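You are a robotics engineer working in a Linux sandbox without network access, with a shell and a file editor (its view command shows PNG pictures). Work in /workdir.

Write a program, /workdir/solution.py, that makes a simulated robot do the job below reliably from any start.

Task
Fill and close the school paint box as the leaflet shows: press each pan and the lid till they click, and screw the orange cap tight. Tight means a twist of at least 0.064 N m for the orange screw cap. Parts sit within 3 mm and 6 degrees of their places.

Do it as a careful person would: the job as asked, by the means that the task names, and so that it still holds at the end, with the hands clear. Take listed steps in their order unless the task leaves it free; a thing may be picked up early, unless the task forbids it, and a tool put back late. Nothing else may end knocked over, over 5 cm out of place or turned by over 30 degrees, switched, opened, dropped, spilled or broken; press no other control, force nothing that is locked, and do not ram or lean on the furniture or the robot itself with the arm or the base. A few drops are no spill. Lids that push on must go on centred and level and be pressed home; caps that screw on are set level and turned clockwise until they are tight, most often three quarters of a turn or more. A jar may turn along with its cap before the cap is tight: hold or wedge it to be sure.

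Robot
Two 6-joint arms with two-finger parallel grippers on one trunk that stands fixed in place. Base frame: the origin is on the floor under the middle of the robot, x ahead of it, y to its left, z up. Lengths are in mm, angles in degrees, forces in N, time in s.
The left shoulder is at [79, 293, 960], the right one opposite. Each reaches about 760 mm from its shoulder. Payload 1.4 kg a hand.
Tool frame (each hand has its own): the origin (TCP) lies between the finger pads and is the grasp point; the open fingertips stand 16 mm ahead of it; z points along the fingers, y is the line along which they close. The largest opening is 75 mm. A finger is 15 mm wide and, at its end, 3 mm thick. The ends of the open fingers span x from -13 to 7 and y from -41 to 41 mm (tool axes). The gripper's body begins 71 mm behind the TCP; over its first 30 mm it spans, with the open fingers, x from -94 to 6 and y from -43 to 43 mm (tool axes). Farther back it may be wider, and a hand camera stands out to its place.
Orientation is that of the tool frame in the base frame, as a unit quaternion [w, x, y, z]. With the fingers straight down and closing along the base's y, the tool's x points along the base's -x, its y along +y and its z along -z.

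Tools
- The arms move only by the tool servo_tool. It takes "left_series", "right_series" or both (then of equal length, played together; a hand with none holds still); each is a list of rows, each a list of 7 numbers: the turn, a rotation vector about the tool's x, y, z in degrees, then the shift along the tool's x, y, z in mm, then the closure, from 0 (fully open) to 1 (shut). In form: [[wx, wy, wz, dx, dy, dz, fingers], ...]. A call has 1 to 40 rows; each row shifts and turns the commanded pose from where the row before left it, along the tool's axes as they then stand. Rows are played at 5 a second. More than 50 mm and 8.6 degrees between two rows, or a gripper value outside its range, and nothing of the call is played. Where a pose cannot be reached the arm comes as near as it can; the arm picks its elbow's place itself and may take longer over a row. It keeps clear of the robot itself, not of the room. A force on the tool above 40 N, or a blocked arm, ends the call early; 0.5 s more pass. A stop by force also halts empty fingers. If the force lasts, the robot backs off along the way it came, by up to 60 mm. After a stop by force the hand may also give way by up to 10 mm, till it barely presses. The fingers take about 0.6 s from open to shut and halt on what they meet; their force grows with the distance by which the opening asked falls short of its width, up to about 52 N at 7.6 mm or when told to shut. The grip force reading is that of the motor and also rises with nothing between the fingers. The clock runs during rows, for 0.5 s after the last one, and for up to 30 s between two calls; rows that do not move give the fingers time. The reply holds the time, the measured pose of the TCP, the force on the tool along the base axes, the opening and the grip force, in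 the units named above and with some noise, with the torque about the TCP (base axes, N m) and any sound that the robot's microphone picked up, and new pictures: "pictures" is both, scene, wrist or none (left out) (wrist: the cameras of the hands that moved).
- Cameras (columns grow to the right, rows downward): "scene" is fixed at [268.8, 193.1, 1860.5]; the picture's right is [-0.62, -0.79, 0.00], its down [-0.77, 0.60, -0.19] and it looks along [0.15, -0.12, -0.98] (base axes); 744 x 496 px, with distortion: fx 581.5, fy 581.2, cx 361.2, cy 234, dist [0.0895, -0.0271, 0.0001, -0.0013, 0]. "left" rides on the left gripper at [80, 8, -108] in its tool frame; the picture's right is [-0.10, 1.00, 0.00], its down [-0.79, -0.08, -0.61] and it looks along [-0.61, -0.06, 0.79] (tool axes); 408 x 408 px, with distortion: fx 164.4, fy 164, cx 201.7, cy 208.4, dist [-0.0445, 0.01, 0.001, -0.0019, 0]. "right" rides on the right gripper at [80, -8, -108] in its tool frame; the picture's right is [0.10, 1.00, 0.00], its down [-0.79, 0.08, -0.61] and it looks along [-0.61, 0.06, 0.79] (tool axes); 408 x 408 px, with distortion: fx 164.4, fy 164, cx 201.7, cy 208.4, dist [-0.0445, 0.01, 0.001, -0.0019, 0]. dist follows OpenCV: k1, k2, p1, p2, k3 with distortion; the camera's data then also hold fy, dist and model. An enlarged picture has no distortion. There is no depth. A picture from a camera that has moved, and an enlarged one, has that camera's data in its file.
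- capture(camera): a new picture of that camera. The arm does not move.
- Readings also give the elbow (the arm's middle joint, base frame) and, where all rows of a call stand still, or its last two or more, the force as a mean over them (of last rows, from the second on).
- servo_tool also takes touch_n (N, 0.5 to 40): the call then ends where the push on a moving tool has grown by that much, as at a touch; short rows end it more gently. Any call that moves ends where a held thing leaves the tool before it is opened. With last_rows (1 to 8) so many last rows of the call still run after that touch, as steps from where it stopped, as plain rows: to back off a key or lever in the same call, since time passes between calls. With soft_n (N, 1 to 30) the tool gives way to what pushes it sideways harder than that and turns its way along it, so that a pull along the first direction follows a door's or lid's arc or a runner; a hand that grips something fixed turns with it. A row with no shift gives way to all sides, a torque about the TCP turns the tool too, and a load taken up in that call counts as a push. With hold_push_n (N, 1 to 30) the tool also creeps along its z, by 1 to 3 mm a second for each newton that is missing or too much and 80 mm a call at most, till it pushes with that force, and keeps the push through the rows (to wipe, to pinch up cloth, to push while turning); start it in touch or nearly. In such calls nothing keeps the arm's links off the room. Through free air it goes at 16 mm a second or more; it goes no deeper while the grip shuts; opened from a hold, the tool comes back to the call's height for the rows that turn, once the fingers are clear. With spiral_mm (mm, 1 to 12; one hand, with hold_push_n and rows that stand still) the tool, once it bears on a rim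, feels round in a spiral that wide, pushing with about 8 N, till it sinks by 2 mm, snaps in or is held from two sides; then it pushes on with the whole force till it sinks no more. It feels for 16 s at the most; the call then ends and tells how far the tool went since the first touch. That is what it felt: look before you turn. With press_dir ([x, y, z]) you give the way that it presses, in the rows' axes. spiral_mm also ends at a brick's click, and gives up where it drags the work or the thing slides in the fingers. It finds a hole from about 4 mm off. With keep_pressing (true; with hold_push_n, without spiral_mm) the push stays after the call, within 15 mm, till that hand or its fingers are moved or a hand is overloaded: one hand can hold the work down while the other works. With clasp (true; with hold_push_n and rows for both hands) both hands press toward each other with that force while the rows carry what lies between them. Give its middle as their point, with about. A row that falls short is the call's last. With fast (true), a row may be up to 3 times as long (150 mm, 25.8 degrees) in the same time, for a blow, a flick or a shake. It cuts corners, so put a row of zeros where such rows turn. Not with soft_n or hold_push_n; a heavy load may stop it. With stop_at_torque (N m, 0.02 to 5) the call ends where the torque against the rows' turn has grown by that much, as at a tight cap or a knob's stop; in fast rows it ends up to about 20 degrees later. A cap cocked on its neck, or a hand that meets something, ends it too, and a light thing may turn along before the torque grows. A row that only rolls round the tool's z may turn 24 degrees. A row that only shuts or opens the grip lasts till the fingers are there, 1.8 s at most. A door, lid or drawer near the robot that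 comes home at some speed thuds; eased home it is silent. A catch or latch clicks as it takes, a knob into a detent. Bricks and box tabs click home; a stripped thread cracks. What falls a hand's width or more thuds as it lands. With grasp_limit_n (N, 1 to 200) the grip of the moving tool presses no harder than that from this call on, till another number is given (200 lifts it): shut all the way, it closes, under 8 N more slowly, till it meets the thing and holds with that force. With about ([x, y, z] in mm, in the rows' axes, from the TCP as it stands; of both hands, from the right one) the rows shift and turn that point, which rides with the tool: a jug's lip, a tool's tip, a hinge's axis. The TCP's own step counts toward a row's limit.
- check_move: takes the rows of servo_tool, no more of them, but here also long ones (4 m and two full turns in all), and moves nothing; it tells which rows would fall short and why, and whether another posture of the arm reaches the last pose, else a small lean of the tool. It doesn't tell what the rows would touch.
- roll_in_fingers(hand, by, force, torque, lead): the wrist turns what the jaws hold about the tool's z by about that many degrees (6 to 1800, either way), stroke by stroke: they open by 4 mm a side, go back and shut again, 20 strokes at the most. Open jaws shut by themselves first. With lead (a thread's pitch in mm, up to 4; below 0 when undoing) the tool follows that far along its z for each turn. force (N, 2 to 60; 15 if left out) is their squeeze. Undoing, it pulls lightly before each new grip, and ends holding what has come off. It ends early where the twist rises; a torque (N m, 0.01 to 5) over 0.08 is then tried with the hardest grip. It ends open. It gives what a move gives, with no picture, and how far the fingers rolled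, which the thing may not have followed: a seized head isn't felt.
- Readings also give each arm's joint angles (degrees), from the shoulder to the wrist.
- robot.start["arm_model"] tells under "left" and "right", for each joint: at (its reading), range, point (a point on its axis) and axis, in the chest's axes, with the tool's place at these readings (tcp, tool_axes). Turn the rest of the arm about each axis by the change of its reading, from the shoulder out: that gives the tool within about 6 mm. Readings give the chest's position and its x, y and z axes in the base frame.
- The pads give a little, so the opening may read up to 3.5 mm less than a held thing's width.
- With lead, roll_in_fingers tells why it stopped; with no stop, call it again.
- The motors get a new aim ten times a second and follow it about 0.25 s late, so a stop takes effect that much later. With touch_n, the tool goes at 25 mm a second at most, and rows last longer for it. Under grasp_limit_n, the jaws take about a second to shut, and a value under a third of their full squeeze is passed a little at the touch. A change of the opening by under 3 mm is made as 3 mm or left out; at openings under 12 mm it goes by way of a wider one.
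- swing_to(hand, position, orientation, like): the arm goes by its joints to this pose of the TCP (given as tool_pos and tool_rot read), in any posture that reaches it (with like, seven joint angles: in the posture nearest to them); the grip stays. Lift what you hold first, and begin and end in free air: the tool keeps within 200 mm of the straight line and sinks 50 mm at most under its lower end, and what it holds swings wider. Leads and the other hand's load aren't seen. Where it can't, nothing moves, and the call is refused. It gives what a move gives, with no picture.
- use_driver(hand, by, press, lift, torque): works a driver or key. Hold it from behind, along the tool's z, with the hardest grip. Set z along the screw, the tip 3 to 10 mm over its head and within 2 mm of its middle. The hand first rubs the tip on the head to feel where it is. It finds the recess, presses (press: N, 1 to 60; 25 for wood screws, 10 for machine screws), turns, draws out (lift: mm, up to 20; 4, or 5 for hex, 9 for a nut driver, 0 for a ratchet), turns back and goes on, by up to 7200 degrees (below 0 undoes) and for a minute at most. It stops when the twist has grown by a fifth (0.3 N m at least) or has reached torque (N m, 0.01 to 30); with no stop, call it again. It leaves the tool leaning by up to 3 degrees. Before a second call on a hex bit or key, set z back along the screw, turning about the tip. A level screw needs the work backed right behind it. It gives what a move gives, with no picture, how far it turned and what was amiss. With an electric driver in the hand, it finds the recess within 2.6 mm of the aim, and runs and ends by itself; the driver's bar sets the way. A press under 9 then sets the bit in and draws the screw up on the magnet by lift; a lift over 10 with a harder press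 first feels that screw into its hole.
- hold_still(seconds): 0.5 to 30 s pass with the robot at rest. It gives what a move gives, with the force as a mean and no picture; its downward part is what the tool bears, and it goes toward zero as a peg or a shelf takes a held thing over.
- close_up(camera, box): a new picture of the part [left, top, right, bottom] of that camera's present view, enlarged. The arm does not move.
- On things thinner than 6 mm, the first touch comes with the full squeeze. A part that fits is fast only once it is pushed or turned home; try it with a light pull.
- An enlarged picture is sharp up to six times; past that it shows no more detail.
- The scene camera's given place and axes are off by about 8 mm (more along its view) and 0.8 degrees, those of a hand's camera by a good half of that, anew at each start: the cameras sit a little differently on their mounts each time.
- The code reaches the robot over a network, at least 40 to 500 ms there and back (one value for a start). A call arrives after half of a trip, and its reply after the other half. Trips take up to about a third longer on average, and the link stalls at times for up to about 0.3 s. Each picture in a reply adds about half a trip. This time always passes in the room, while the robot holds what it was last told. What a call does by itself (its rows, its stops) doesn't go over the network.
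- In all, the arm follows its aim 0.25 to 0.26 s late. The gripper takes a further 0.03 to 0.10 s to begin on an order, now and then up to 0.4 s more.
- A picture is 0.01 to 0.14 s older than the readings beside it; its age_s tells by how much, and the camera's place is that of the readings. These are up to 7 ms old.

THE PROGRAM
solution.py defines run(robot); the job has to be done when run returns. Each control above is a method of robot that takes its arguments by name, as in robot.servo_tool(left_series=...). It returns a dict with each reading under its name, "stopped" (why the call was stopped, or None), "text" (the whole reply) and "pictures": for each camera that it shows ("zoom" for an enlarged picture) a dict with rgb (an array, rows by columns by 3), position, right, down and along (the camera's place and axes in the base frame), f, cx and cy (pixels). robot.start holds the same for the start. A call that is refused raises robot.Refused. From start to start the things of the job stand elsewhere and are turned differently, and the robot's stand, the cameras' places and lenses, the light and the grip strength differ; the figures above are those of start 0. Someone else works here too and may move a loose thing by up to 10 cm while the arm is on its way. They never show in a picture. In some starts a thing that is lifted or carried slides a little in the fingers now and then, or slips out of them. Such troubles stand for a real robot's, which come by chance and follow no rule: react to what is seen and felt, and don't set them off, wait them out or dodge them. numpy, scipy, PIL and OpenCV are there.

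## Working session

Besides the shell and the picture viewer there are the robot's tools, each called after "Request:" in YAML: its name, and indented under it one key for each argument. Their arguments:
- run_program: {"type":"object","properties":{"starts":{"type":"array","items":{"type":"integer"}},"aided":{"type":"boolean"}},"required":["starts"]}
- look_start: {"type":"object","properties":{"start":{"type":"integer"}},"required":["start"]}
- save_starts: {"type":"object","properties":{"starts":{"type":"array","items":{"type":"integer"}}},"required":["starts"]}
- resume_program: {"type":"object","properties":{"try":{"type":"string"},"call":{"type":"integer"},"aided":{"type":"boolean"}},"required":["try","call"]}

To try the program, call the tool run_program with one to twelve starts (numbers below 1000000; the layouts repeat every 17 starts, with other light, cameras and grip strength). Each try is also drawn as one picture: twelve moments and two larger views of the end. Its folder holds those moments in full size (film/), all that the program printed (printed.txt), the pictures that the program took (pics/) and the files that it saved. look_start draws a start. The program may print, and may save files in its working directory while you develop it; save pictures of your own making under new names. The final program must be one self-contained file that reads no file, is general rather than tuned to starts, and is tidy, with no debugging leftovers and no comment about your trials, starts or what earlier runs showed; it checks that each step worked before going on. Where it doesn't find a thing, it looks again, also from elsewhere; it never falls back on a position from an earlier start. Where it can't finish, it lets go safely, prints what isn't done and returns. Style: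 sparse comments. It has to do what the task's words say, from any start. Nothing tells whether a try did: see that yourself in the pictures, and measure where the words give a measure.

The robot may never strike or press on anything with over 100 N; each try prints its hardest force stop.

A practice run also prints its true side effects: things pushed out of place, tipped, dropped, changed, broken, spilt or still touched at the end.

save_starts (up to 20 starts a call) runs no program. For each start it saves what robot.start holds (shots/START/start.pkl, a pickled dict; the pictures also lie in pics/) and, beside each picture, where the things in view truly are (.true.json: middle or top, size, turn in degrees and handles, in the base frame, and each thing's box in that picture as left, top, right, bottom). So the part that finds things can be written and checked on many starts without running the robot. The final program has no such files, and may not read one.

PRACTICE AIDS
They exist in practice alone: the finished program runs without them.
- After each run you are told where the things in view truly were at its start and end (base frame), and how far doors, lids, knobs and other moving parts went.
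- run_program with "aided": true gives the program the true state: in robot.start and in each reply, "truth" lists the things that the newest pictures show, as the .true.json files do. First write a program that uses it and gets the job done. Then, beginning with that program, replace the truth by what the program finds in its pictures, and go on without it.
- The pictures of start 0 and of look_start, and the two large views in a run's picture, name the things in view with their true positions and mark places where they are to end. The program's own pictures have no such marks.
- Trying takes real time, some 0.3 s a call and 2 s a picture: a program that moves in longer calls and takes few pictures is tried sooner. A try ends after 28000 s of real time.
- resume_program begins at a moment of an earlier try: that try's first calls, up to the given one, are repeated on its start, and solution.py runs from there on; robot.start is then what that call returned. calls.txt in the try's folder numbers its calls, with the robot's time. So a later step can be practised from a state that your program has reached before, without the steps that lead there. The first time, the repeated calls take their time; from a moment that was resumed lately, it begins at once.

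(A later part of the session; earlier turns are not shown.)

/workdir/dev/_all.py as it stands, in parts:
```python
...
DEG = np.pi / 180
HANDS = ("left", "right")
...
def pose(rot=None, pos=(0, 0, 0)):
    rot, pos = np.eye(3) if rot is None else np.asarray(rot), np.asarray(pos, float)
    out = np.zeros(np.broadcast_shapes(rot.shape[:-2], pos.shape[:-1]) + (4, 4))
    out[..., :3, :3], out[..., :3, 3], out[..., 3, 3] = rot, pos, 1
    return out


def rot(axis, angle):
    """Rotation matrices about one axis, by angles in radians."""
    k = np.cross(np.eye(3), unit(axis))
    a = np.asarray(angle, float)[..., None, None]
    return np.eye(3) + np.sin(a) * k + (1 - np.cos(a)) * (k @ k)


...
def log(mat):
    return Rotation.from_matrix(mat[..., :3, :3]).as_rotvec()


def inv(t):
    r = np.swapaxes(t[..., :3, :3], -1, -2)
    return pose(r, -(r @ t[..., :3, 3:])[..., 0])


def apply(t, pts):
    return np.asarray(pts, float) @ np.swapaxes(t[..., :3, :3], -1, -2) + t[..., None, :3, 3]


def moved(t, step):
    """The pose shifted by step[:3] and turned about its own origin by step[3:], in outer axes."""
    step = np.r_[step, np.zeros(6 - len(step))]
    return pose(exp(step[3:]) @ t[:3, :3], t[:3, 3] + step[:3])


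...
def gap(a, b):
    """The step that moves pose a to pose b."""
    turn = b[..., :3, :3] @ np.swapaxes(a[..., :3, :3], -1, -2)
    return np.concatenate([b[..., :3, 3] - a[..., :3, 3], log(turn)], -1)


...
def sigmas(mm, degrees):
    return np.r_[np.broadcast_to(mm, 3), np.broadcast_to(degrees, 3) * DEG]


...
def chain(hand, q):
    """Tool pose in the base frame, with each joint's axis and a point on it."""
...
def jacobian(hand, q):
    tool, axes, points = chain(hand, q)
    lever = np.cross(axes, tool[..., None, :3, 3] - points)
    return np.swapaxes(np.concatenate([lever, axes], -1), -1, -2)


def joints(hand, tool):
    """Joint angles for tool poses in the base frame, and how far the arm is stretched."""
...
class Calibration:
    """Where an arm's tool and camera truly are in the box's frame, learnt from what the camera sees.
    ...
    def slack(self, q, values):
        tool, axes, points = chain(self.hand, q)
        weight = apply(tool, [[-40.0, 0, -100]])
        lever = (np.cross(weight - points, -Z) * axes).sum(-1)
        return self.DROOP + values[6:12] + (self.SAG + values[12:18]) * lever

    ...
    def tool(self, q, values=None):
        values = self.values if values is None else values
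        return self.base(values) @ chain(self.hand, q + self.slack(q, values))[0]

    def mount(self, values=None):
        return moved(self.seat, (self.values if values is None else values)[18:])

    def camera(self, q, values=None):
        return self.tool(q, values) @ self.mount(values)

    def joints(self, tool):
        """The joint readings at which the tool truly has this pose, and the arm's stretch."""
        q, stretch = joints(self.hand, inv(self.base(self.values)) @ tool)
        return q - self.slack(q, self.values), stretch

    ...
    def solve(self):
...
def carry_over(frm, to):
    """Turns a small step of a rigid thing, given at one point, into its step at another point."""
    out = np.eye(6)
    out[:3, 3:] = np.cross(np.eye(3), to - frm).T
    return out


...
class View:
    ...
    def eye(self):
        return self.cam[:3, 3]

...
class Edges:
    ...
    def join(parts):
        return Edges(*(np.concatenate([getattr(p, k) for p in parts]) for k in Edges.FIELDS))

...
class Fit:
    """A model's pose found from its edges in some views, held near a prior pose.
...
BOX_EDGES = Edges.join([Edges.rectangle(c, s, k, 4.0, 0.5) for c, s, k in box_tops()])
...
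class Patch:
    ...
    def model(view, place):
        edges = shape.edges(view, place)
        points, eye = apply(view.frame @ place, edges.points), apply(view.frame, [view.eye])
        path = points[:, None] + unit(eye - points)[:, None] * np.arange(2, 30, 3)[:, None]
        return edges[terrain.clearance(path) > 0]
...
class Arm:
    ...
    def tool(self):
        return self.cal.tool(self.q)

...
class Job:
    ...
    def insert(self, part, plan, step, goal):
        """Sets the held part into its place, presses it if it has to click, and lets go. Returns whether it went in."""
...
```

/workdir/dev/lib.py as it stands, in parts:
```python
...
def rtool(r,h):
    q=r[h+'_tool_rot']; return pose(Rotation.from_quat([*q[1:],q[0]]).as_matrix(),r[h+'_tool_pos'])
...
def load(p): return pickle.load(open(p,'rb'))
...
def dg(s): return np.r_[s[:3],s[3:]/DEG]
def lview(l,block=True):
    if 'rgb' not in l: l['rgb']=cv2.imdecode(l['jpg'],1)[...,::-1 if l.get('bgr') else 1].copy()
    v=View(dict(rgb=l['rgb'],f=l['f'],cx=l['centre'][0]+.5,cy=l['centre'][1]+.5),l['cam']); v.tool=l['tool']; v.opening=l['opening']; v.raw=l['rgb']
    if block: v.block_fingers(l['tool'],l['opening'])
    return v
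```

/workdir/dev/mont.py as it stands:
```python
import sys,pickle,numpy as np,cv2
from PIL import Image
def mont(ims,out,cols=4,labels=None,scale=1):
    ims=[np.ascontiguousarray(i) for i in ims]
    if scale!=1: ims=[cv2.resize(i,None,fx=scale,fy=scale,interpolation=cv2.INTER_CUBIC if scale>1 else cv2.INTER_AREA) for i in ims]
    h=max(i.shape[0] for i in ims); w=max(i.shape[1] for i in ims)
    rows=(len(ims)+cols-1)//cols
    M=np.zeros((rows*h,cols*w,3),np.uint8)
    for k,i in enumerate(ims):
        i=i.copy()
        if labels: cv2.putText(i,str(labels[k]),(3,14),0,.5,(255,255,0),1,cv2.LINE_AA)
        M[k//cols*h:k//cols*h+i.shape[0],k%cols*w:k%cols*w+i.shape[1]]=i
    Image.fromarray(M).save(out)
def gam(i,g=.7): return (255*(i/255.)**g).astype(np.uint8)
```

View /workdir/pics/a.png

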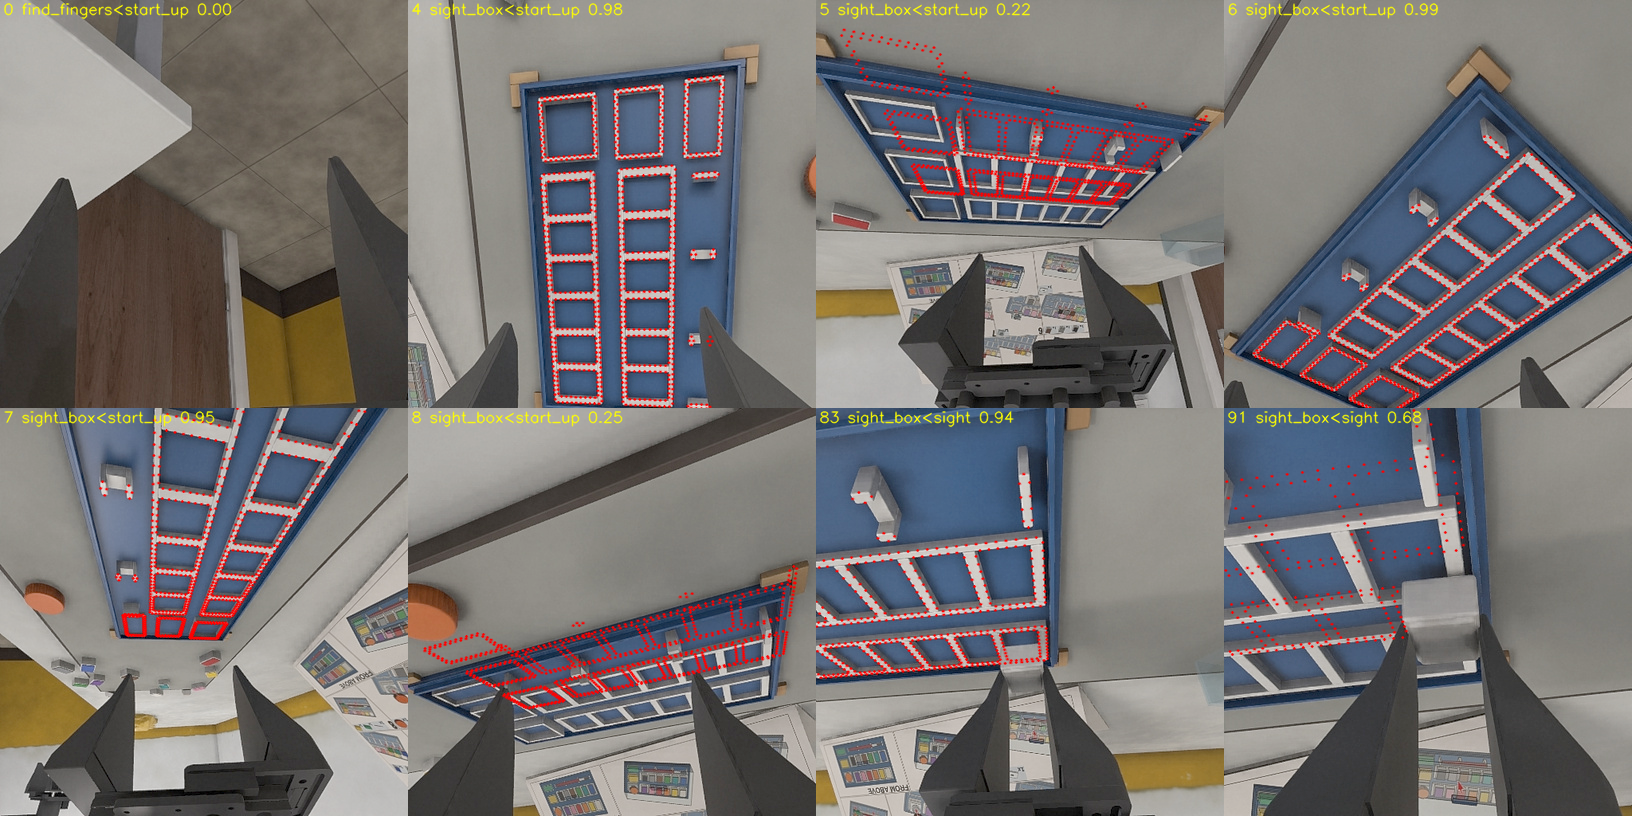

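```bash
cd /workdir && awk -F'[[|]' '$2>=283 && $2<=333' runs/025_start2/trace.txt | grep -v "slid?\|  hold" | cut -c1-120; cat > dev/w3.py <<'E'
from lib import *
np.set_printoptions(precision=1,suppress=True,linewidth=200)
d='runs/025_start2'; L=load(d+'/log.pkl'); P=load(d+'/parts.pkl')
box,seat,val=P['cal'][0]; cal=Calibration('left',box,seat); cal.values=val
for i,l in enumerate(L[:180]):
    if l['hand']=='left' and l.get('ok'):
        v=lview(l); v.cam=l['fcam']
        f=Fit(lambda *_:BOX_EDGES,[v],np.eye(4),sigmas(20,5),(3,2,1,1,1,1))
        cam=inv(f.pose)@v.cam
        print(i,round(f.share,2),f.count,'q',l['q']/DEG,'free-vs-used',dg(gap(l['fcam'],cam)),'vs cal',dg(gap(cal.camera(l['q']),cam)))
E
python dev/w3.py | head -32
```

```text
[285|81]  taken 20.9 paint [81. 81. 82.]
[285|81]  bring insert [42.  96.  40.5] tilt 30 up [0. 0. 1.]
[288|83]    box l True 0.94 430 [13.9 -0.5  8.6  0.4 -0.6  0.3]
[291|85]    box l True 0.94 237 [ 8.8 -2.9  2.2 -0.  -0.2  0. ]
[291|85]   offset line_up [ 9.3 -2.7  2.5  0.2 -0.9 -0.1] F [-4.4  1.4 -0.6]
[294|87]    box l True 0.94 233 [ 4.5 -0.9 -0.7  0.1  0.1  0. ]
[294|87]   offset line_up [ 4.6 -1.9  1.6  0.1  0.5 -0.1] F [-5.3  0.7  0.4]
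[297|89]    box l True 0.92 241 [10.5 -4.3  2.1 -0.1 -0.2 -0.1]
[297|89]   offset line_up [11.  -3.8  2.8  0.1  0.6 -0.2] F [-0.2  0.2  2.3]
[300|91]    box l False 0.68 296 [ 5.4 27.5 15.7 -0.8 -2.6  0.1]
[300|91]   offset line_up [ 29.7  -8.3 -11.9  -0.6  -1.8  -0. ] F [-10.3   2.6   5.6]
[306|93]    box l True 0.94 177 [-23.1   9.9  -3.4   0.    0.2   0.1]
[306|93]   offset feel_in [ 2.3  1.4 -5.6  0.4  2.7  0.2] F [-0.8 -0.1  4.7]
[310|95]    box l True 0.98 234 [-0.3  0.4 -0.1  0.   0.   0. ]
[310|95]   offset feel_in [ 3.7  0.8 -5.6  0.5  2.9  0.2] F [-6.   1.1  3.6]
[313|97]    box l True 0.99 220 [-0.1  0.3 -0.5  0.   0.   0. ]
[313|97]   offset feel_in [ 6.9 -1.1 -5.7  0.8  3.2  0.1] F [-3.8  1.   3.8]
[317|99]    box l True 0.98 217 [-0.9  0.3 -0.7  0.   0.  -0. ]
[317|99]   offset feel_in [15.2 -4.1 -5.3  0.8  3.2 -0. ] F [-4.2  0.8  5.3]
[321|101]    box l True 0.97 188 [-2.2  0.9 -2.3  0.1  0.   0.2]
[321|101]   offset feel_in [56.3 -9.  -6.3  2.4  3.7  0.7] F [-7.3  1.   8.2]
[325|103]    box l True 0.96 188 [-2.  -1.4 -3.6  0.1  0.2 -0.1]
[325|103]   offset feel_in [109.3 -37.8  -0.9   2.6   5.4  -0.7] F [-3.8  1.9  8.4]
[329|105]    box l True 0.88 183 [-0.4  0.5 -4.4  0.1  0.2  0.3]
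[329|105]   offset feel_in [167.2 -55.9   1.3   3.    9.5  -0.2] F [-2.5  0.4 11.2]
[332|105] **   !! left ['follow', 'slide', 'insert'] ['stops so far: 1, the hardest at 40 N', 'stopped in row 13 (left h
[332|105] ** SETBACK white pan stopped in row 13 (left hand): the force on the tool passed  follow slide insert
4 0.98 775 q [ -13.5   61.1   40.4   72.8  -22.  -104.9] free-vs-used [-0.1  0.1 -0.  -0.  -0.  -0. ] vs cal [-1.8 -1.5  8.6 -0.7 -2.5  0.1]
6 0.99 769 q [-19.2  33.7  69.   65.3 -10.9  27.3] free-vs-used [-0.   0.  -0.1 -0.  -0.  -0. ] vs cal [-0.9 -2.4 -2.5  0.2  1.  -0.3]
7 0.95 709 q [-20.7  65.3  37.7  60.4 -31.4  51.7] free-vs-used [-0.1  0.  -0.2 -0.  -0.1  0. ] vs cal [-0.5 -0.7  3.9 -0.4 -1.2 -0.2]
16 0.99 241 q [ 18.6  31.3  86.1  72.1 -22.1 -81.5] free-vs-used [ 0.9  0.2  0.7  0.   0.2 -0.1] vs cal [ 1.5  2.6  0.6 -0.1  0.1 -0.1]
18 0.99 318 q [  22.8   37.9   85.3   51.3  -28.7 -110.5] free-vs-used [ 0.4  0.1  0.  -0.   0.1 -0. ] vs cal [-0.5  1.2 -0.9 -0.2  0.1 -0.1]
20 0.99 791 q [ -3.9  31.6  86.1  67.5 -23.6 -91. ] free-vs-used [ 0.  0. -0. -0. -0. -0.] vs cal [-0.7  1.2 -2.   0.   0.3  0.3]
22 1.0 792 q [  11.1   38.2   66.2   71.7  -28.8 -108. ] free-vs-used [ 0.4  0.2 -0.4 -0.1  0.  -0. ] vs cal [ 1.2 -0.7 -2.3 -0.1  0.2 -0.1]
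83 0.94 430 q [-17.1  69.   40.6  47.9   6.9 -12. ] free-vs-used [ 0.  0.  0. -0.  0. -0.] vs cal [-12.1   1.8  -8.2  -0.4   0.6  -0.3]
85 0.89 251 q [-17.1  74.5  33.2  49.3   7.3 -11.6] free-vs-used [-0.  -0.   0.1  0.   0.   0. ] vs cal [-20.9   4.6 -10.1  -0.3   0.8  -0.3]
87 0.88 253 q [-17.2  77.8  26.9  51.1   7.8 -11.3] free-vs-used [-0.1 -0.   0.1  0.  -0.   0. ] vs cal [-25.6   5.7  -9.9  -0.4   0.7  -0.4]
89 0.89 253 q [-17.3  81.7  19.   54.7   7.9 -11.4] free-vs-used [-0.  -0.   0.1  0.   0.   0. ] vs cal [-36.    9.6 -11.4  -0.3   0.9  -0.3]
93 0.91 222 q [-17.3  67.4  49.   37.    8.  -11.1] free-vs-used [ 0.  -0.1 -0.1  0.  -0.   0. ] vs cal [-13.    0.1  -8.2  -0.3   0.7  -0.4]
95 0.89 258 q [-17.3  66.5  50.9  35.9   8.  -11.1] free-vs-used [ 0.  0. -0. -0.  0. -0.] vs cal [-12.7  -0.1  -8.2  -0.4   0.7  -0.5]
97 0.87 251 q [-17.1  64.8  54.3  33.8   7.8 -11.2] free-vs-used [-0. -0.  0.  0.  0. -0.] vs cal [-12.5  -0.3  -7.6  -0.4   0.7  -0.5]
99 0.87 247 q [-17.1  61.8  60.4  30.5   7.8 -11.2] free-vs-used [ 0. -0.  0.  0.  0. -0.] vs cal [-11.7  -0.5  -6.9  -0.4   0.7  -0.5]
101 0.8 233 q [-17.4  50.8  82.2  18.8   6.7 -11.6] free-vs-used [ 0.3  0.1 -0.2 -0.  -0.  -0.1] vs cal [-8.9 -0.3 -4.3 -0.6  0.6 -0.7]
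103 0.96 188 q [-16.4  40.  105.4   4.9   7.1 -11.6] free-vs-used [-0.  0.  0. -0.  0.  0.] vs cal [-7.6  1.3 -0.6 -0.7  0.4 -0.6]
105 0.88 185 q [-16.6  30.3 127.7 -11.6   7.7 -11.2] free-vs-used [ 1.4 -0.1 -0.3 -0.1  0.  -0.1] vs cal [-5.1  2.8  2.8 -1.   0.2 -1. ]
107 0.98 427 q [-17.2  67.2  44.3  44.5   7.2 -11.1] free-vs-used [ 0.  0. -0. -0.  0. -0.] vs cal [-9.2 -0.2 -7.1 -0.5  0.4 -0.4]
109 0.92 252 q [-17.1  70.4  41.8  43.8   7.6 -11.3] free-vs-used [ 0.   0.   0.1 -0.   0.   0. ] vs cal [-14.1   1.   -8.9  -0.3   0.8  -0.5]
111 0.94 257 q [-17.1  70.7  40.9  43.4   7.6 -11.3] free-vs-used [ 0.  0.  0. -0.  0. -0.] vs cal [-14.1   1.1  -9.2  -0.4   0.8  -0.5]
113 0.92 259 q [-17.5  64.8  55.   30.6   8.7 -10.8] free-vs-used [ 0.  0. -0. -0.  0.  0.] vs cal [-10.7   1.2  -7.9  -0.5   0.8  -0.5]
115 0.89 251 q [-17.6  62.3  60.7  27.4   9.4 -10.7] free-vs-used [-0. -0.  0.  0. -0.  0.] vs cal [-9.8  1.6 -7.3 -0.4  0.8 -0.4]
117 0.92 249 q [-17.8  62.8  61.   25.4   9.6 -10.2] free-vs-used [-0. -0. -0.  0. -0. -0.] vs cal [-10.1   1.7  -7.5  -0.4   0.8  -0.4]
119 0.93 249 q [-18.   63.2  60.2  25.8   9.8 -10.2] free-vs-used [ 0.  0. -0.  0. -0. -0.] vs cal [-10.    1.9  -7.4  -0.4   0.7  -0.4]
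121 0.93 255 q [-18.   62.5  61.8  24.3   9.9 -10.2] free-vs-used [ 0.  0. -0.  0. -0. -0.] vs cal [-10.1   1.6  -7.3  -0.4   0.7  -0.5]
123 0.92 256 q [-17.9  62.3  62.   24.5   9.9 -10. ] free-vs-used [-0. -0.  0.  0. -0. -0.] vs cal [-10.4   1.1  -7.2  -0.4   0.7  -0.5]
125 0.93 254 q [-18.   62.1  62.2  24.6   9.9 -10. ] free-vs-used [ 0.  0. -0. -0.  0. -0.] vs cal [-9.8  1.6 -7.4 -0.4  0.7 -0.5]
127 0.93 259 q [-18.   62.2  61.7  25.    9.9 -10.2] free-vs-used [ 0.  0.  0. -0.  0. -0.] vs cal [-10.1   1.3  -7.5  -0.4   0.7  -0.5]
129 0.92 256 q [-18.   61.6  63.3  23.4  10.  -10.1] free-vs-used [ 0.  0. -0. -0.  0.  0.] vs cal [-9.7  0.8 -7.2 -0.4  0.7 -0.5]
143 0.89 252 q [-17.   71.8  38.5  47.9   7.  -11.9] free-vs-used [-0.   0.   0.1  0.   0.  -0. ] vs cal [-15.    1.6  -9.   -0.3   0.8  -0.4]
145 0.88 253 q [-17.   75.6  30.4  51.3   7.4 -11.9] free-vs-used [-0.  -0.   0.1  0.   0.   0. ] vs cal [-25.1   5.2 -10.7  -0.4   0.8  -0.4]
```

```bash
cd /workdir && cat >> dev/w3.py <<'E'
print(dg(val[:6]),val[6:12]/DEG,val[12:18]/DEG*100)
for i in (83,85,87,89,93,143,145):
    l=L[i]; T=chain('left',l['q'])[0]
    print(i,'read tool',T[:3,3],'cal tool',cal.tool(l['q'])[:3,3],'seen tool',(l['fcam']@inv(cal.mount()))[:3,3],'slack',cal.slack(l['q'],val)/DEG, [ (t['name'][:5],t['centre']) for t in l['truth'] if 'white' in t['name'] or 'case' in t['name']])
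E
python dev/w3.py | tail -8; python - <<'E'
import pickle
s=pickle.load(open('/workdir/shots/2/start.pkl','rb'))
print({k:v for k,v in s.items() if 'chest' in k}); print(s['arm_model']['left'])
E
```

```text
[42.7 10.   0.4  0.6  0.1 -0.7] [-0.  -1.2  0.2 -3.9  1.4 -2.5] [ 0.  -0.2 -0.  -0.   0.   0. ]
83 read tool [607.3 143.2 790. ] cal tool [37.  97.4 59.6] seen tool [24.2 98.1 50.1] slack [-0.  -2.1  0.3 -3.6  1.3 -2.5] [('white', [605.0, 138.0, 784.0])]
85 read tool [618.2 141.  775.6] cal tool [48.5 95.1 46. ] seen tool [26.8 98.6 34. ] slack [-0.  -2.1  0.3 -3.6  1.3 -2.5] [('white', [609.0, 139.0, 769.0])]
87 read tool [627.  139.3 775.2] cal tool [57.3 93.4 46.3] seen tool [31.  97.8 34.8] slack [-0.  -2.1  0.3 -3.6  1.3 -2.5] [('white', [612.0, 138.0, 769.0])]
89 read tool [631.2 136.9 775.7] cal tool [61.5 91.  47.1] seen tool [24.6 99.7 33.5] slack [-0.  -2.1  0.3 -3.6  1.3 -2.5] [('white', [607.0, 140.0, 769.0])]
93 read tool [616.6 141.8 772.5] cal tool [46.4 95.8 43.5] seen tool [32.7 94.6 33.7] slack [-0.  -2.1  0.3 -3.6  1.3 -2.5] [('white', [616.0, 135.0, 769.0])]
143 read tool [608.9 144.5 774.5] cal tool [39.4 98.4 44. ] seen tool [23.5 98.8 33.2] slack [-0.  -2.1  0.3 -3.6  1.3 -2.5] [('white', [606.0, 139.0, 769.0])]
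145 read tool [619.1 141.5 778.2] cal tool [49.4 95.6 48.5] seen tool [23.5 99.6 36.1] slack [-0.  -2.1  0.3 -3.6  1.3 -2.5] [('white', [606.0, 140.0, 772.0])]
{'chest position': [-0.0, -0.1, 960.0], 'chest axes': [[1.0, 0.0, 0.0], [0.0, 1.0, 0.0], [0.0, 0.0, 1.0]]}
{'at': [-22.9, 5.52, 0.0, 101.63, 72.4, 90.5, -22.58], 'range': [[-148.0, 173.0], [-88.0, 118.0], [0.0, 0.0], [2.0, 175.0], [-88.0, 88.0], [2.0, 178.0], [-118.0, 118.0]], 'point': [[60.0, 300.0, -40.9], [78.4, 307.8, 0.0], [78.4, 307.8, 0.0], [101.8, 317.6, 262.8], [333.8, 415.6, 247.9], [370.7, 431.2, 174.2], [334.5, 416.3, 138.6]], 'axis': [[0.0, 0.0, -1.0], [-0.3891, 0.9212, 0.0], [0.0, 0.0, 0.0], [-0.3891, 0.9212, 0.0], [-0.3891, 0.9212, 0.0], [0.9212, 0.3891, 0.0078], [-0.0038, -0.0111, 0.9999]], 'slides': [False, False, False, False, False, False, False], 'tcp': [291.0, 417.5, 7.4], 'tool_axes': [[-1.0, -0.0055, -0.0039], [-0.0056, 0.9999, 0.0111], [0.0038, 0.0111, -0.9999]]}
```

```bash
cd /workdir && cat > dev/w4.py <<'E'
from lib import *
np.set_printoptions(precision=1,suppress=True,linewidth=220)
bins=[0,400,460,480,490,495,500,505,510,520]
print(bins)
for d in sorted(glob.glob('runs/025_start*')):
    L=load(d+'/log.pkl'); P=load(d+'/parts.pkl')
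    for k,h in enumerate(HANDS):
        box,seat,val=P['cal'][k]; cal=Calibration(h,box,seat); cal.values=val; R=[]
        for i,l in enumerate(L[:300]):
            if l['hand']==h and l.get('ok'):
                st=joints(h,chain(h,l['q'])[0])[1]; e=gap(cal.tool(l['q']),l['fcam']@inv(cal.mount()))[:3]
                R.append((st,e@rot(Z,l['q'][0])@X))
        R=np.array(R); b=np.digitize(R[:,0],bins)
        print(d[14:].rjust(2),h[0],' '.join(f'{np.median(R[b==j,1]):6.1f}' if (b==j).any() else '     .' for j in range(1,len(bins))))
E
python dev/w4.py; python - <<'E'
import pickle,numpy as np,sys
sys.path.insert(0,'/workdir/dev')
from lib import *
np.set_printoptions(precision=1,suppress=True,linewidth=220)
for n in range(6):
  s=pickle.load(open(f'/workdir/shots/{n}/start.pkl','rb'))
  for h in HANDS:
    q,st=joints(h,rtool(s,h)); j=s[h+'_joint angles']
    print(n,h,q/DEG-np.array([-j[0],j[1],j[3],j[4],j[5]-90,j[6]]),np.array(s['arm_model'][h]['tcp'])+[0,0,960]-s[h+'_tool_pos'],st.round())
E
```

```text
[0, 400, 460, 480, 490, 495, 500, 505, 510, 520]
17 l   -0.3   -0.3   -0.4   -0.4   -0.6   -0.5   -0.3      .      .
17 r    0.3    2.1    1.8   -0.4    0.3   -0.3   -3.5      .      .
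18 l   -0.2   -0.2   -0.4   -0.4   -0.9   -1.0   -1.4   -0.3   -0.3
18 r      .    0.2   -0.0   -0.5      .   -0.1    0.1      .      .
 2 l   -7.3   -1.8  -10.1  -12.1  -12.7   -8.7  -14.1  -19.7  -29.3
 2 r      .    0.6    0.3    1.0    0.1   -1.4      .   -1.2      .
21 l    0.2   -0.3   -0.2    0.0   -0.7   -0.2   -0.3      .      .
21 r    0.6   -0.0      .   -2.2   -2.6   -3.3   -4.0      .      .
22 l    0.1   -0.3    0.0   -0.1   -0.2      .      .      .      .
22 r    0.5   -0.0    0.1   -0.3   -0.6      .    0.0      .      .
24 l    0.2    0.0   -0.8   -0.5      .   -1.2   -2.0   -2.2      .
24 r   -0.9    0.1   -0.3   -0.0      .   -1.3   -0.7      .      .
27 l    0.0   -0.2    0.1   -0.4   -0.9   -0.3   -0.9   -1.1      .
27 r      .    0.1   -0.6   -1.3   -0.6   -0.1      .   -0.3      .
29 l    0.0   -0.4   -0.2   -0.5   -0.1    0.1   -0.4      .      .
29 r      .   -0.5      .   -1.8   -1.1   -0.2   -1.7      .      .
30 l    0.0   -0.1   -0.2   -0.1   -1.2   -1.2   -1.3      .      .
30 r   -0.2   -0.3   -0.6   -1.2   -1.3   -2.5      .      .      .
31 l    0.4    0.5    0.5    0.9    0.1   -1.0   -1.9      .      .
31 r      .    1.3    1.0   -0.8   -1.0   -1.7   -2.6      .      .
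32 l    0.9    0.7   -0.4    0.4      .      .      .      .      .
32 r    0.2    0.2    0.6    0.5    0.1   -0.1   -0.2      .      .
37 l   -0.7   -0.3   -0.6   -0.2    0.1   -0.1   -0.1      .      .
37 r   -0.0    0.3    0.4   -0.9    0.1   -0.6   -1.1      .      .
0 left [  0.    0.    0.    0.1   0.  -38.2] [ 0.1 -0.4 -0.1] 414.0
0 right [-58.8   0.1  -0.1   0.1  -1.    0. ] [-0.1 -0.1  0.1] 369.0
1 left [ 0.  -0.   0.   0.   0.  59.5] [ 0.1  0.  -0.1] 387.0
1 right [34.2  0.   0.   0.1  0.4  0. ] [ 0.1  0.  -0.1] 403.0
2 left [ 0.  -0.   0.1  0.  -0.1 45.2] [0.2 0.2 0. ] 372.0
2 right [-87.9   0.1  -0.    0.1  -0.9   0. ] [0.2 0.1 0. ] 365.0
3 left [-0.1  0.   0.1 -0.   0.  51.7] [-0.2  0.1  0. ] 369.0
3 right [-80.8  -0.    0.   -0.   -1.2   0. ] [0.  0.1 0. ] 364.0
4 left [  0.   -0.    0.   -0.1   0.  -99.4] [-0.2  0.1 -0.1] 452.0
4 right [ 4.1 -0.   0.  -0.1  0.4 -0.1] [-0.1  0.3  0.1] 401.0
5 left [  0.    0.    0.    0.   -0.1 -58. ] [ 0.1  0.  -0.1] 395.0
5 right [61.8  0.  -0.1  0.1  0.8  0. ] [ 0.1 -0.1 -0.1] 406.0
```

```bash
cd /workdir && cat > dev/w5.py <<'E'
from lib import *
np.set_printoptions(precision=1,suppress=True,linewidth=220)
TB={0:(575,90),1:(526,140),2:(576,40),3:(576,-10),4:(476,-10),5:(426,90),6:(576,90),7:(525,90),8:(525,40),9:(526,-10),10:(526,140),11:(575,90),12:(575,90),13:(526,-60),14:(575,40),15:(426,-10),16:(475,90)}
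if __name__=='__main__':
  for d in sorted(glob.glob('runs/025_start*')):
    P=load(d+'/parts.pkl'); n=int(d[14:])
    for h,(box,seat,val) in zip('lr',P['cal']):
        print(n,h,'box err',box[:3,3]+val[:3]-(*TB[n%17],752),'off',val[6:12]/DEG)
E
python dev/w5.py; ls dev/; sed -n 1,40p dev/z5.py
```

```text
17 l box err [-0.5  8.7 -2.7] off [-0.   0.1 -0.3  0.6  2.3  1. ]
17 r box err [-14.7  -6.7  -3.7] off [ 0.   0.4 -0.   4.2 -2.6 -1. ]
18 l box err [-4.5 -4.5 -4.7] off [ 0.   0.   0.3 -0.3 -2.3  3.7]
18 r box err [ 6.3 -4.8 -3.3] off [ 0.1  0.1 -0.2 -1.  -2.1  1.9]
2 l box err [11.7  2.9  0.4] off [-0.  -1.2  0.2 -3.9  1.4 -2.5]
2 r box err [17.9 -1.9 -4.1] off [ 0.1  0.1 -0.3 -3.8 -1.3  1.8]
21 l box err [-14.3  -6.2  -1.8] off [ 0.1  0.2 -0.2  2.1 -2.3  2.2]
21 r box err [16.   8.3 -4.5] off [-0.   0.1 -0.2 -5.   1.5  1.4]
22 l box err [-6.7 -2.8 -2.5] off [ 0.   0.2  0.   0.4 -1.8  3.2]
22 r box err [-5.5  5.1 -2.8] off [-0.   0.2  0.   0.3  1.5  1.3]
24 l box err [10.9  3.7 -4.9] off [-0.1  0.1 -0.3 -2.3  1.8 -1.6]
24 r box err [-10.2   4.7  -0.6] off [-0.   0.1 -0.   1.3  1.4 -1. ]
27 l box err [ 2.2 -1.1 -4.3] off [ 0.   0.   0.1 -1.4 -0.8  1.7]
27 r box err [-11.9  -1.9  -1.1] off [ 0.  -0.  -0.1  2.7 -0.4 -1.8]
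29 l box err [-2.6 -6.1 -5.2] off [ 0.   0.2  0.1 -0.4 -1.5 -0.8]
29 r box err [-2.1  1.3 -5.1] off [-0.   0.3 -0.1 -0.2  0.5 -1. ]
30 l box err [-14.3  -4.8  -2.4] off [ 0.1  0.2 -0.   2.1 -2.2  4.1]
30 r box err [22.1 -3.3 -5. ] off [ 0.   0.  -0.6 -4.9 -0.5 -1.6]
31 l box err [-18.7  -7.9  -0.8] off [ 0.   0.3 -0.1  4.5 -1.5 -1.9]
31 r box err [-17.7   5.5  -1.7] off [-0.1  0.4 -0.   3.7  1.6 -0.6]
32 l box err [-1.4 -1.3 -2.8] off [ 0.   0.4 -0.5 -0.1 -0.8  2.4]
32 r box err [ 2.   5.9 -4.2] off [-0.   0.4 -0.1 -1.2  1.2  3. ]
37 l box err [-0.1 -6.1 -5.4] off [-0.   0.2 -0.  -0.9 -0.8 -3.9]
37 r box err [-10.   -3.7  -3.1] off [ 0.   0.2 -0.1  2.6 -1.1 -0.2]
_all.py
ba.py
ba2.py
base.py
body.pkl
build.py
c1.py
c10.py
c2.py
c3.py
c4.py
c5.py
c6.py
c7.py
c8.py
c9.py
cal.pkl
cal2.pkl
d1.py
dbg.py
e2.py
e3.py
e4.py
e5.py
inbox.pkl
k1.py
kin.py
kin0.py
l1.py
l2.py
l3.py
l4.py
lay.py
lib.py
mont.py
p1.py
p2.py
r1.py
r10.pkl
r10.py
r2.py
r3.py
r4.py
r5.py
r6.pkl
r6.py
r7.py
r8.py
r9.py
reach.py
s1.py
s2.py
t1.py
v1.py
v2.py
v3.py
v4.py
v5.py
v6.py
w1.py
w2.py
w3.py
w4.py
w5.py
x1.py
x2.py
x3.py
x4.py
x5.py
x6.py
xbase.py
y1.py
y2.py
z1.py
z1a.py
z1b.py
z1c.py
z1d.py
z2.py
z3.py
z4.py
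z5.py
z6.py
z7.py
z8.py
z9.py
from lib import *
D=[d for d in load('dev/cal2.pkl') if d[0]=='022_start2' and d[1]=='left'][0]; name,hand,O,seat,mount,S,*_=D
L=load('runs/022_start2/log.pkl'); rng=np.random.default_rng(0)
def show(i,q,cam):
    true=pose(rot(Y,.6*DEG),O)@cam@inv(mount); read=chain(hand,q)[0]; g=dg(gap(read,true)); a=rot(Z,-q[0])
    print(i,(q/DEG).round(),'shift(r,t,z)',(a@g[:3]).round(1),'turn',(a@g[3:]).round(1),'centre',(a@(apply(true,[-TOOL_OFFSET])[0]-apply(read,[-TOOL_OFFSET])[0])).round(1))
for q,cam,_,i in S: show(i,q,cam)
for i in (5,8):
    v=lview(L[i]); best=None
    for k in range(60):
        st=pose(None,rng.normal(0,(15,15,8))); f=Fit(lambda *_:BOX_EDGES,[v],st,sigmas(15,4),(8,6,4,2,1,1))
        if best is None or f.share>best.share: best=f
    print(round(best.share,2),end=' '); show(i,L[i]['q'],inv(best.pose)@v.cam)
for i,p in ((84,(-66,-214.1,7.5)),(94,(-104.3,-138.8,7.5)),(115,(-116.3,-94.4,7.5))):
    v=lview(L[i]); r=identify([v],np.array(p)+(0,-10,-8)); T=r[1].pose; print(i,(L[i]['q']/DEG).round(),round(r[1].share,2),T[:3,3]-p,T[:3,2],unit(T[:3,3]-v.eye))
```

```bash
cd /workdir && cat > dev/w6.py <<'E'
from lib import *
from w5 import TB
D=[]
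for d in sorted(glob.glob('runs/025_start*')):
    L=load(d+'/log.pkl'); P=load(d+'/parts.pkl'); n=int(d[14:])
    for k,h in enumerate(HANDS):
        box,seat,val=P['cal'][k]; S=[]
        for i,l in enumerate(L[:(180 if n==2 else 600)]):
            if l['hand']==h and l.get('ok') and l['share']>.84 and all(abs(l['q']-s[0]).max()>2*DEG for s in S):
                v=lview(l); v.cam=l['fcam']; f=Fit(lambda *_:BOX_EDGES,[v],np.eye(4),sigmas(20,5),(2,1,1,1)); l.pop('rgb')
                if f.share<.7: continue
                sh=carry_over(v.eye,f.pose[:3,3]); S.append((l['q'],inv(f.pose)@v.cam,sh.T@f.info@sh,i,l['opening']))
        D.append(dict(n=n,hand=h,seat=seat,mount=moved(seat,val[18:]),S=S,box=np.r_[TB[n%17],752.]))
        print(n,h,len(S),end='; ')
pickle.dump(D,open('dev/cal3.pkl','wb'))
E
python dev/w6.py; cat > dev/w7.py <<'E'
from lib import *
from scipy.optimize import least_squares
np.set_printoptions(precision=1,suppress=True,linewidth=220)
D=load('dev/cal3.pkl')
C=Calibration
def lever(h,q):
    tool,axes,points=chain(h,q); w=apply(tool,[[-40.,0,-100]]); return (np.cross(w-points,-Z)*axes).sum(-1),tool,axes
def mA(h,q,p,g): return chain(h,q+C.DROOP+p[:6]+(C.SAG+p[6:12])*lever(h,q)[0])[0]
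def task(h,q,p,g):
    lv,tool,axes=lever(h,q); d=C.DROOP+p[:6]+(C.SAG+p[6:12])*lv; J=jacobian(h,q)
    e=(J@d[...,None])[...,0]; w=np.r_[0,0,0,p[3:6]]; e[:,:3]-=g[0]*(J@w)[:,:3]
    return tool,e,J
def mB(h,q,p,g):
    tool,e,J=task(h,q,p,g); return pose(Rotation.from_rotvec(e[:,3:]).as_matrix()@tool[:,:3,:3],tool[:,:3,3]+e[:,:3])
def mC(h,q,p,g):
    tool,e,J=task(h,q,p,g); s=np.r_[1,1,1,300,300,300.]; J=J*s[:,None]; e=e*s
    d=np.linalg.solve(np.swapaxes(J,1,2)@J+g[1]**2*np.eye(6),np.swapaxes(J,1,2)@e[...,None])[...,0]
    return chain(h,q+d)[0]
SP=np.r_[sigmas((30,30,15),(.3,.3,2)),C.SPREAD[6:18],sigmas(1,.4)]
def fit(d,model,g,sp=SP):
    q=np.array([s[0] for s in d['S']]); cam=np.array([s[1] for s in d['S']]); h=d['hand']
    W=np.array([np.linalg.cholesky(np.linalg.solve(np.eye(6)+s[2]*C.PLAY**2,s[2])+1e-9*np.eye(6)).T for s in d['S']])
    def miss(x):
        p=x*sp; return gap(inv(moved(pose(None,d['box']),C.LEAN+p[:6]))@model(h,q,p[6:18],g)@moved(d['mount'],p[18:24]),cam)
    r=least_squares(lambda x:np.r_[(W@miss(x)[...,None]).ravel(),x],np.zeros(len(sp)),method='lm')
    return 2*r.cost/len(q),r.x*sp,miss(r.x),q
if __name__=='__main__':
  for name,m,g in (('A',mA,0),('B',mB,(1,)),('C1',mC,(1,1)),('C10',mC,(1,10)),('C30',mC,(1,30))):
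    R=[fit(d,m,g) for d in D]
    print(name,np.array([r[0] for r in R]),'box rms',np.array([r[1][:3] for r in R]).std(0))
E
time python dev/w7.py
```

```text
17 left 46; 17 right 16; 18 left 52; 18 right 11; 2 left 29; 2 right 8; 21 left 30; 21 right 32; 22 left 41; 22 right 19; 24 left 38; 24 right 17; 27 left 46; 27 right 11; 29 left 43; 29 right 16; 30 left 22; 30 right 35; 31 left 35; 31 right 42; 32 left 24; 32 right 34; 37 left 41; 37 right 29; A [  2.5   5.2   2.2   1.2 103.8   3.1   1.8   4.8   2.1   2.    2.6   2.9   1.7   2.7   2.7   2.4   2.5   3.5   3.8   7.    2.    2.2   1.9   2. ] box rms [13.   5.3  2.4]
B [ 12.2  20.6   9.5   4.7 109.3   8.9  10.1  17.3   6.2   4.7  10.2   5.2   2.9   7.    6.1   2.9   9.5   9.5   8.3  19.2   2.5   4.2   3.2   5.4] box rms [9.2 3.2 6.7]
C1 [12.1 18.2  9.5  4.7 68.6  9.   9.5 17.5  6.1  4.7 10.9  5.1  2.9  6.7  6.2  2.9  9.1  9.4  8.  18.3  2.5  4.1  3.2  5. ] box rms [8.5 3.1 6.3]
C10 [12.1 17.9  9.5  4.7 77.2  8.9  9.4 17.4  6.1  4.6 10.8  5.1  2.9  6.7  6.2  2.9  9.1  9.4  7.9 18.   2.5  4.1  3.2  4.9] box rms [7.7 3.2 6.3]
C30 [ 11.9  17.    9.4   4.7 111.9   9.5   8.9  17.8   5.9   4.6  10.7   5.    2.9   6.5   6.1   2.8   9.1   9.5   7.5  16.8   2.5   4.1   3.2   4.7] box rms [9.7 2.9 6.6]
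real	0m14.805s
user	0m14.938s
sys	0m0.052s
```

```bash
cd /workdir && cat > dev/w8.py <<'E'
from w7 import *
def mD(h,q,p,g):
    lv,tool,axes=lever(h,q); d=C.DROOP+p[:6]+(C.SAG+p[6:12])*lv; J=jacobian(h,q+g[2]*d)
    s=np.r_[1,1,1,300,300,300.]; J=J*s[:,None]; e=np.r_[p[18:21],0,0,0]
    c=np.linalg.solve(np.swapaxes(J,1,2)@J+g[1]**2*np.eye(6),np.swapaxes(J,1,2)@e[:,None])[...,0]
    return chain(h,q+d+c)[0]
SD=np.r_[sigmas((2,2,4),(.3,.3,2)),C.SPREAD[6:18],sigmas(1,.4),15,15,10]
def fit(d,model,g,sp=SD):
    q=np.array([s[0] for s in d['S']]); cam=np.array([s[1] for s in d['S']]); h=d['hand']
    W=np.array([np.linalg.cholesky(np.linalg.solve(np.eye(6)+s[2]*C.PLAY**2,s[2])+1e-9*np.eye(6)).T for s in d['S']])
    def miss(x):
        p=x*sp; return gap(inv(moved(pose(None,d['box']),C.LEAN+p[:6]))@model(h,q,p[6:],g)@moved(d['mount'],p[18:24]),cam)
    r=least_squares(lambda x:np.r_[(W@miss(x)[...,None]).ravel(),x],np.zeros(len(sp)),method='lm')
    return 2*r.cost/len(q),r.x*sp,miss(r.x),q
if __name__=='__main__':
  for name,m,g in (('D1',mD,(1,1,0)),('D10',mD,(1,10,0)),('D1+',mD,(1,1,1))):
    R=[fit(d,m,g) for d in D]
    print(name,np.array([r[0] for r in R]),'box rms',np.array([r[1][:3] for r in R]).std(0))
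    if name=='D1':
        for d,r in zip(D,R): print(d['n'],d['hand'][0],'off',r[1][6:12]/DEG,'t',r[1][24:],'box',dg(r[1][:6]))
        r=R[4]
        for q,m in zip(r[3],r[2]): print(q/DEG,dg(m))
E
time python dev/w8.py
```

```text
D1 [ 2.4  3.4  2.2  1.2 58.8  2.4  1.9  2.4  2.1  2.   2.5  2.8  1.7  2.4  2.8  2.4  2.4  2.1  2.9  4.1  2.   2.2  1.9  1.6] box rms [2.4 0.6 0.9]
17 l off [-0.1  0.6 -0.2  0.4  2.3  1. ] t [-0.1 -8.7  3.8] box [-0.3  0.2 -0.7 -0.1  0.   0.5]
17 r off [ 0.3  0.4  0.2  4.  -2.5 -0.7] t [18.4  2.9  2.9] box [-1.1 -1.6 -3.1  0.2  0.8 -0.7]
18 l off [ 0.1  0.7  0.  -0.3 -2.2  3.6] t [2.3 4.1 5.1] box [-0.8 -0.1 -1.4 -0.1  0.3 -0.3]
18 r off [ 0.1 -0.  -0.2 -0.8 -2.1  1.9] t [-5.4  5.1  1.4] box [ 0.1 -0.1 -0.4  0.1  0.2 -0.5]
2 l off [-1.3  1.4 -1.6 -5.5  1.8 -1.5] t [-7.   6.9 12.8] box [10.6 -1.3 -1.7  1.4 -0.5 -2.4]
2 r off [-0.  -0.1  0.1 -3.8 -1.3  1.8] t [-14.5   4.2   4.6] box [ 0.9  0.7  0.2  0.1 -0.  -0.5]
21 l off [ 0.4  0.3 -0.1  1.9 -2.3  2.2] t [11.9  3.4  0.4] box [-1.2 -0.3 -1.6 -0.1  0.  -0.4]
21 r off [-0.3  0.6  0.3 -5.8  1.4  1.4] t [-18.5  -5.4   6.2] box [-2.  -0.4 -3.   0.4  0.6  0.1]
22 l off [ 0.   0.5 -0.1  0.4 -1.8  3.2] t [6.5 2.7 2.5] box [-0.4  0.1 -0.7 -0.2  0.2 -0.4]
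22 r off [-0.1  0.2 -0.   0.3  1.5  1.3] t [ 5.  -4.6  2.2] box [-0.1  0.2 -0.5  0.  -0.   0. ]
24 l off [-0.3  0.6 -0.5 -2.5  1.9 -1.5] t [-10.4  -1.7   5.1] box [ 1.1  0.3 -0.7  0.  -0.1  0.2]
24 r off [-0.1  0.3  0.2  1.1  1.4 -0.9] t [12.  -2.   2.4] box [ 1.6  1.6 -0.2  0.3  0.2  0.4]
27 l off [-0.   0.3  0.2 -1.6 -0.7  1.7] t [-2.6  1.4  5.2] box [ 0.2  0.  -0.9 -0.  -0.1  0. ]
27 r off [-0.  -0.2 -0.   3.1 -0.4 -1.7] t [13.   3.  -0.7] box [-0.2 -0.1  0.5  0.2  0.1 -0.2]
29 l off [ 0.2  0.6  0.  -0.5 -1.5 -0.7] t [0.9 4.4 6.7] box [ 0.1 -0.5 -1.  -0.2  0.3  0. ]
29 r off [-0.1  0.4 -0.1 -0.2  0.5 -1.2] t [1.6 0.2 3.2] box [ 0.2  0.3 -0.5  0.2  0.1  0.3]
30 l off [ 0.3  0.5  0.2  2.  -2.2  3.9] t [11.9  2.   3. ] box [-1.2 -0.1 -1.2 -0.2  0.2 -0.1]
30 r off [-0.1  0.4 -0.  -5.6 -0.6 -1.7] t [-22.6   4.3   6.8] box [-2.2 -0.9 -2.9 -0.2  0.3 -0.3]
31 l off [ 0.2  0.4  0.4  4.  -1.5 -2. ] t [18.6  6.2  2. ] box [-1.4  0.  -1.5 -0.4  0.3  0.4]
31 r off [-0.1  0.6  0.4  3.3  1.7 -0.5] t [20.6 -4.2  3.8] box [ 0.1  0.5 -0.1  0.5  0.2  0.3]
32 l off [ 0.   0.4 -0.6 -0.  -0.7  2.4] t [1.7 0.3 1.5] box [-0.1 -0.  -0.4 -0.3  0.2 -0.1]
32 r off [-0.1  0.4  0.2 -1.2  1.2  3.1] t [-2.  -4.7  2. ] box [-0.7 -0.1 -1.5  0.2  0.3 -0.2]
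37 l off [ 0.1  0.4  0.1 -1.1 -0.9 -3.9] t [-0.7  4.7  5.6] box [-0.1 -0.1 -1.  -0.2  0.2  0. ]
37 r off [ 0.2  0.3  0.2  2.3 -1.2 -0.2] t [11.1  2.4  3.6] box [-0.4 -0.7 -1.2 -0.2  0.  -0.4]
[ -13.5   61.1   40.4   72.8  -22.  -104.9] [ 2.5  2.2 10.6 -0.3 -2.   0.2]
[-19.2  33.7  69.   65.3 -10.9  27.3] [-0.8 -5.8 -2.6  0.6  0.5  0.1]
[-20.7  65.3  37.7  60.4 -31.4  51.7] [ 3.2 -5.2 12.  -0.3 -1.5  0.2]
[ 18.6  31.3  86.1  72.1 -22.1 -81.5] [ 3.8  2.  -1.5  0.   0.4  0.1]
[  22.8   37.9   85.3   51.3  -28.7 -110.5] [ 1.7  0.1 -0.3 -0.6  0.2 -0.2]
[ -3.9  31.6  86.1  67.5 -23.6 -91. ] [ 0.9  4.1 -6.2  0.4  0.9  0.4]
[  11.1   38.2   66.2   71.7  -28.8 -108. ] [ 0.4 -1.5 -2.5 -0.2  0.5 -0.1]
[-17.1  69.   40.6  47.9   6.9 -12. ] [-0.1  0.2 -0.6  0.1  0.   0.1]
[-17.1  74.5  33.2  49.3   7.3 -11.6] [-6.9  2.7 -1.8  0.1  0.2  0. ]
[-17.2  77.8  26.9  51.1   7.8 -11.3] [-9.3  3.  -1.   0.   0.1 -0. ]
[-17.3  81.7  19.   54.7   7.9 -11.4] [-0.4  1.5  0.2  0.1  0.3  0.1]
[-17.3  67.4  49.   37.    8.  -11.1] [-0.5 -1.3 -0.7  0.   0.1 -0.1]
[-17.1  64.8  54.3  33.8   7.8 -11.2] [-0.4 -1.5 -0.4 -0.   0.1 -0.2]
[-17.1  61.8  60.4  30.5   7.8 -11.2] [-0.  -1.6 -0.3 -0.1  0.1 -0.1]
[-17.4  50.8  82.2  18.8   6.7 -11.6] [ 1.6 -0.6 -0.4 -0.3  0.1 -0.4]
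[-16.4  40.  105.4   4.9   7.1 -11.6] [ 2.3  1.8  0.1 -0.3 -0.  -0.2]
[-16.6  30.3 127.7 -11.6   7.7 -11.2] [ 4.4  4.  -0.  -0.6 -0.2 -0.6]
[-17.2  67.2  44.3  44.5   7.2 -11.1] [ 2.5 -1.7  0.3 -0.  -0.2 -0.1]
[-17.1  70.4  41.8  43.8   7.6 -11.3] [-1.2 -0.6 -1.1  0.1  0.2 -0.1]
[-17.5  64.8  55.   30.6   8.7 -10.8] [ 1.4 -0.  -0.4 -0.1  0.2 -0.2]
[-17.6  62.3  60.7  27.4   9.4 -10.7] [ 2.1  0.6 -0.4 -0.1  0.2 -0. ]
[-18.   62.5  61.8  24.3   9.9 -10.2] [ 2.   0.6 -0.3 -0.1  0.1 -0.2]
[-17.   71.8  38.5  47.9   7.  -11.9] [-1.9 -0.1 -1.2  0.2  0.2  0. ]
[-17.   75.6  30.4  51.3   7.4 -11.9] [-10.6   3.1  -2.2   0.    0.1   0. ]
[-17.2  61.7  59.2  35.7   7.4 -11.6] [ 2.1 -0.4 -0.9 -0.1  0.2 -0. ]
[-17.3  52.1  77.8  26.9   7.5 -11.8] [ 1.9 -0.5 -0.4 -0.   0.1 -0.2]
[-16.8  41.7 100.3  12.5   8.  -11.7] [ 2.8  2.1 -0.4 -0.2 -0.  -0. ]
[-17.1  31.4 123.   -4.2   8.5 -11.6] [ 2.9  3.7 -0.4 -0.4 -0.2 -0.1]
[-17.   83.   18.4  51.    7.7 -11.4] [ 2.6 -1.4  0.3 -0.1  0.1 -0.2]
D10 [ 2.5  3.4  2.2  1.2 60.4  2.3  1.9  2.5  2.1  2.   2.6  2.7  1.7  2.5  2.8  2.4  2.4  2.2  3.   4.2  2.   2.2  1.9  1.6] box rms [5.8 2.5 4.1]
D1+ [ 2.5  3.2  2.2  1.2 59.7  2.5  1.9  2.3  2.1  2.   2.5  2.7  1.7  2.4  2.7  2.4  2.3  2.   2.8  4.2  2.   2.2  1.9  1.6] box rms [1.9 0.6 0.9]
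real	0m15.144s
user	0m15.270s
sys	0m0.059s
```

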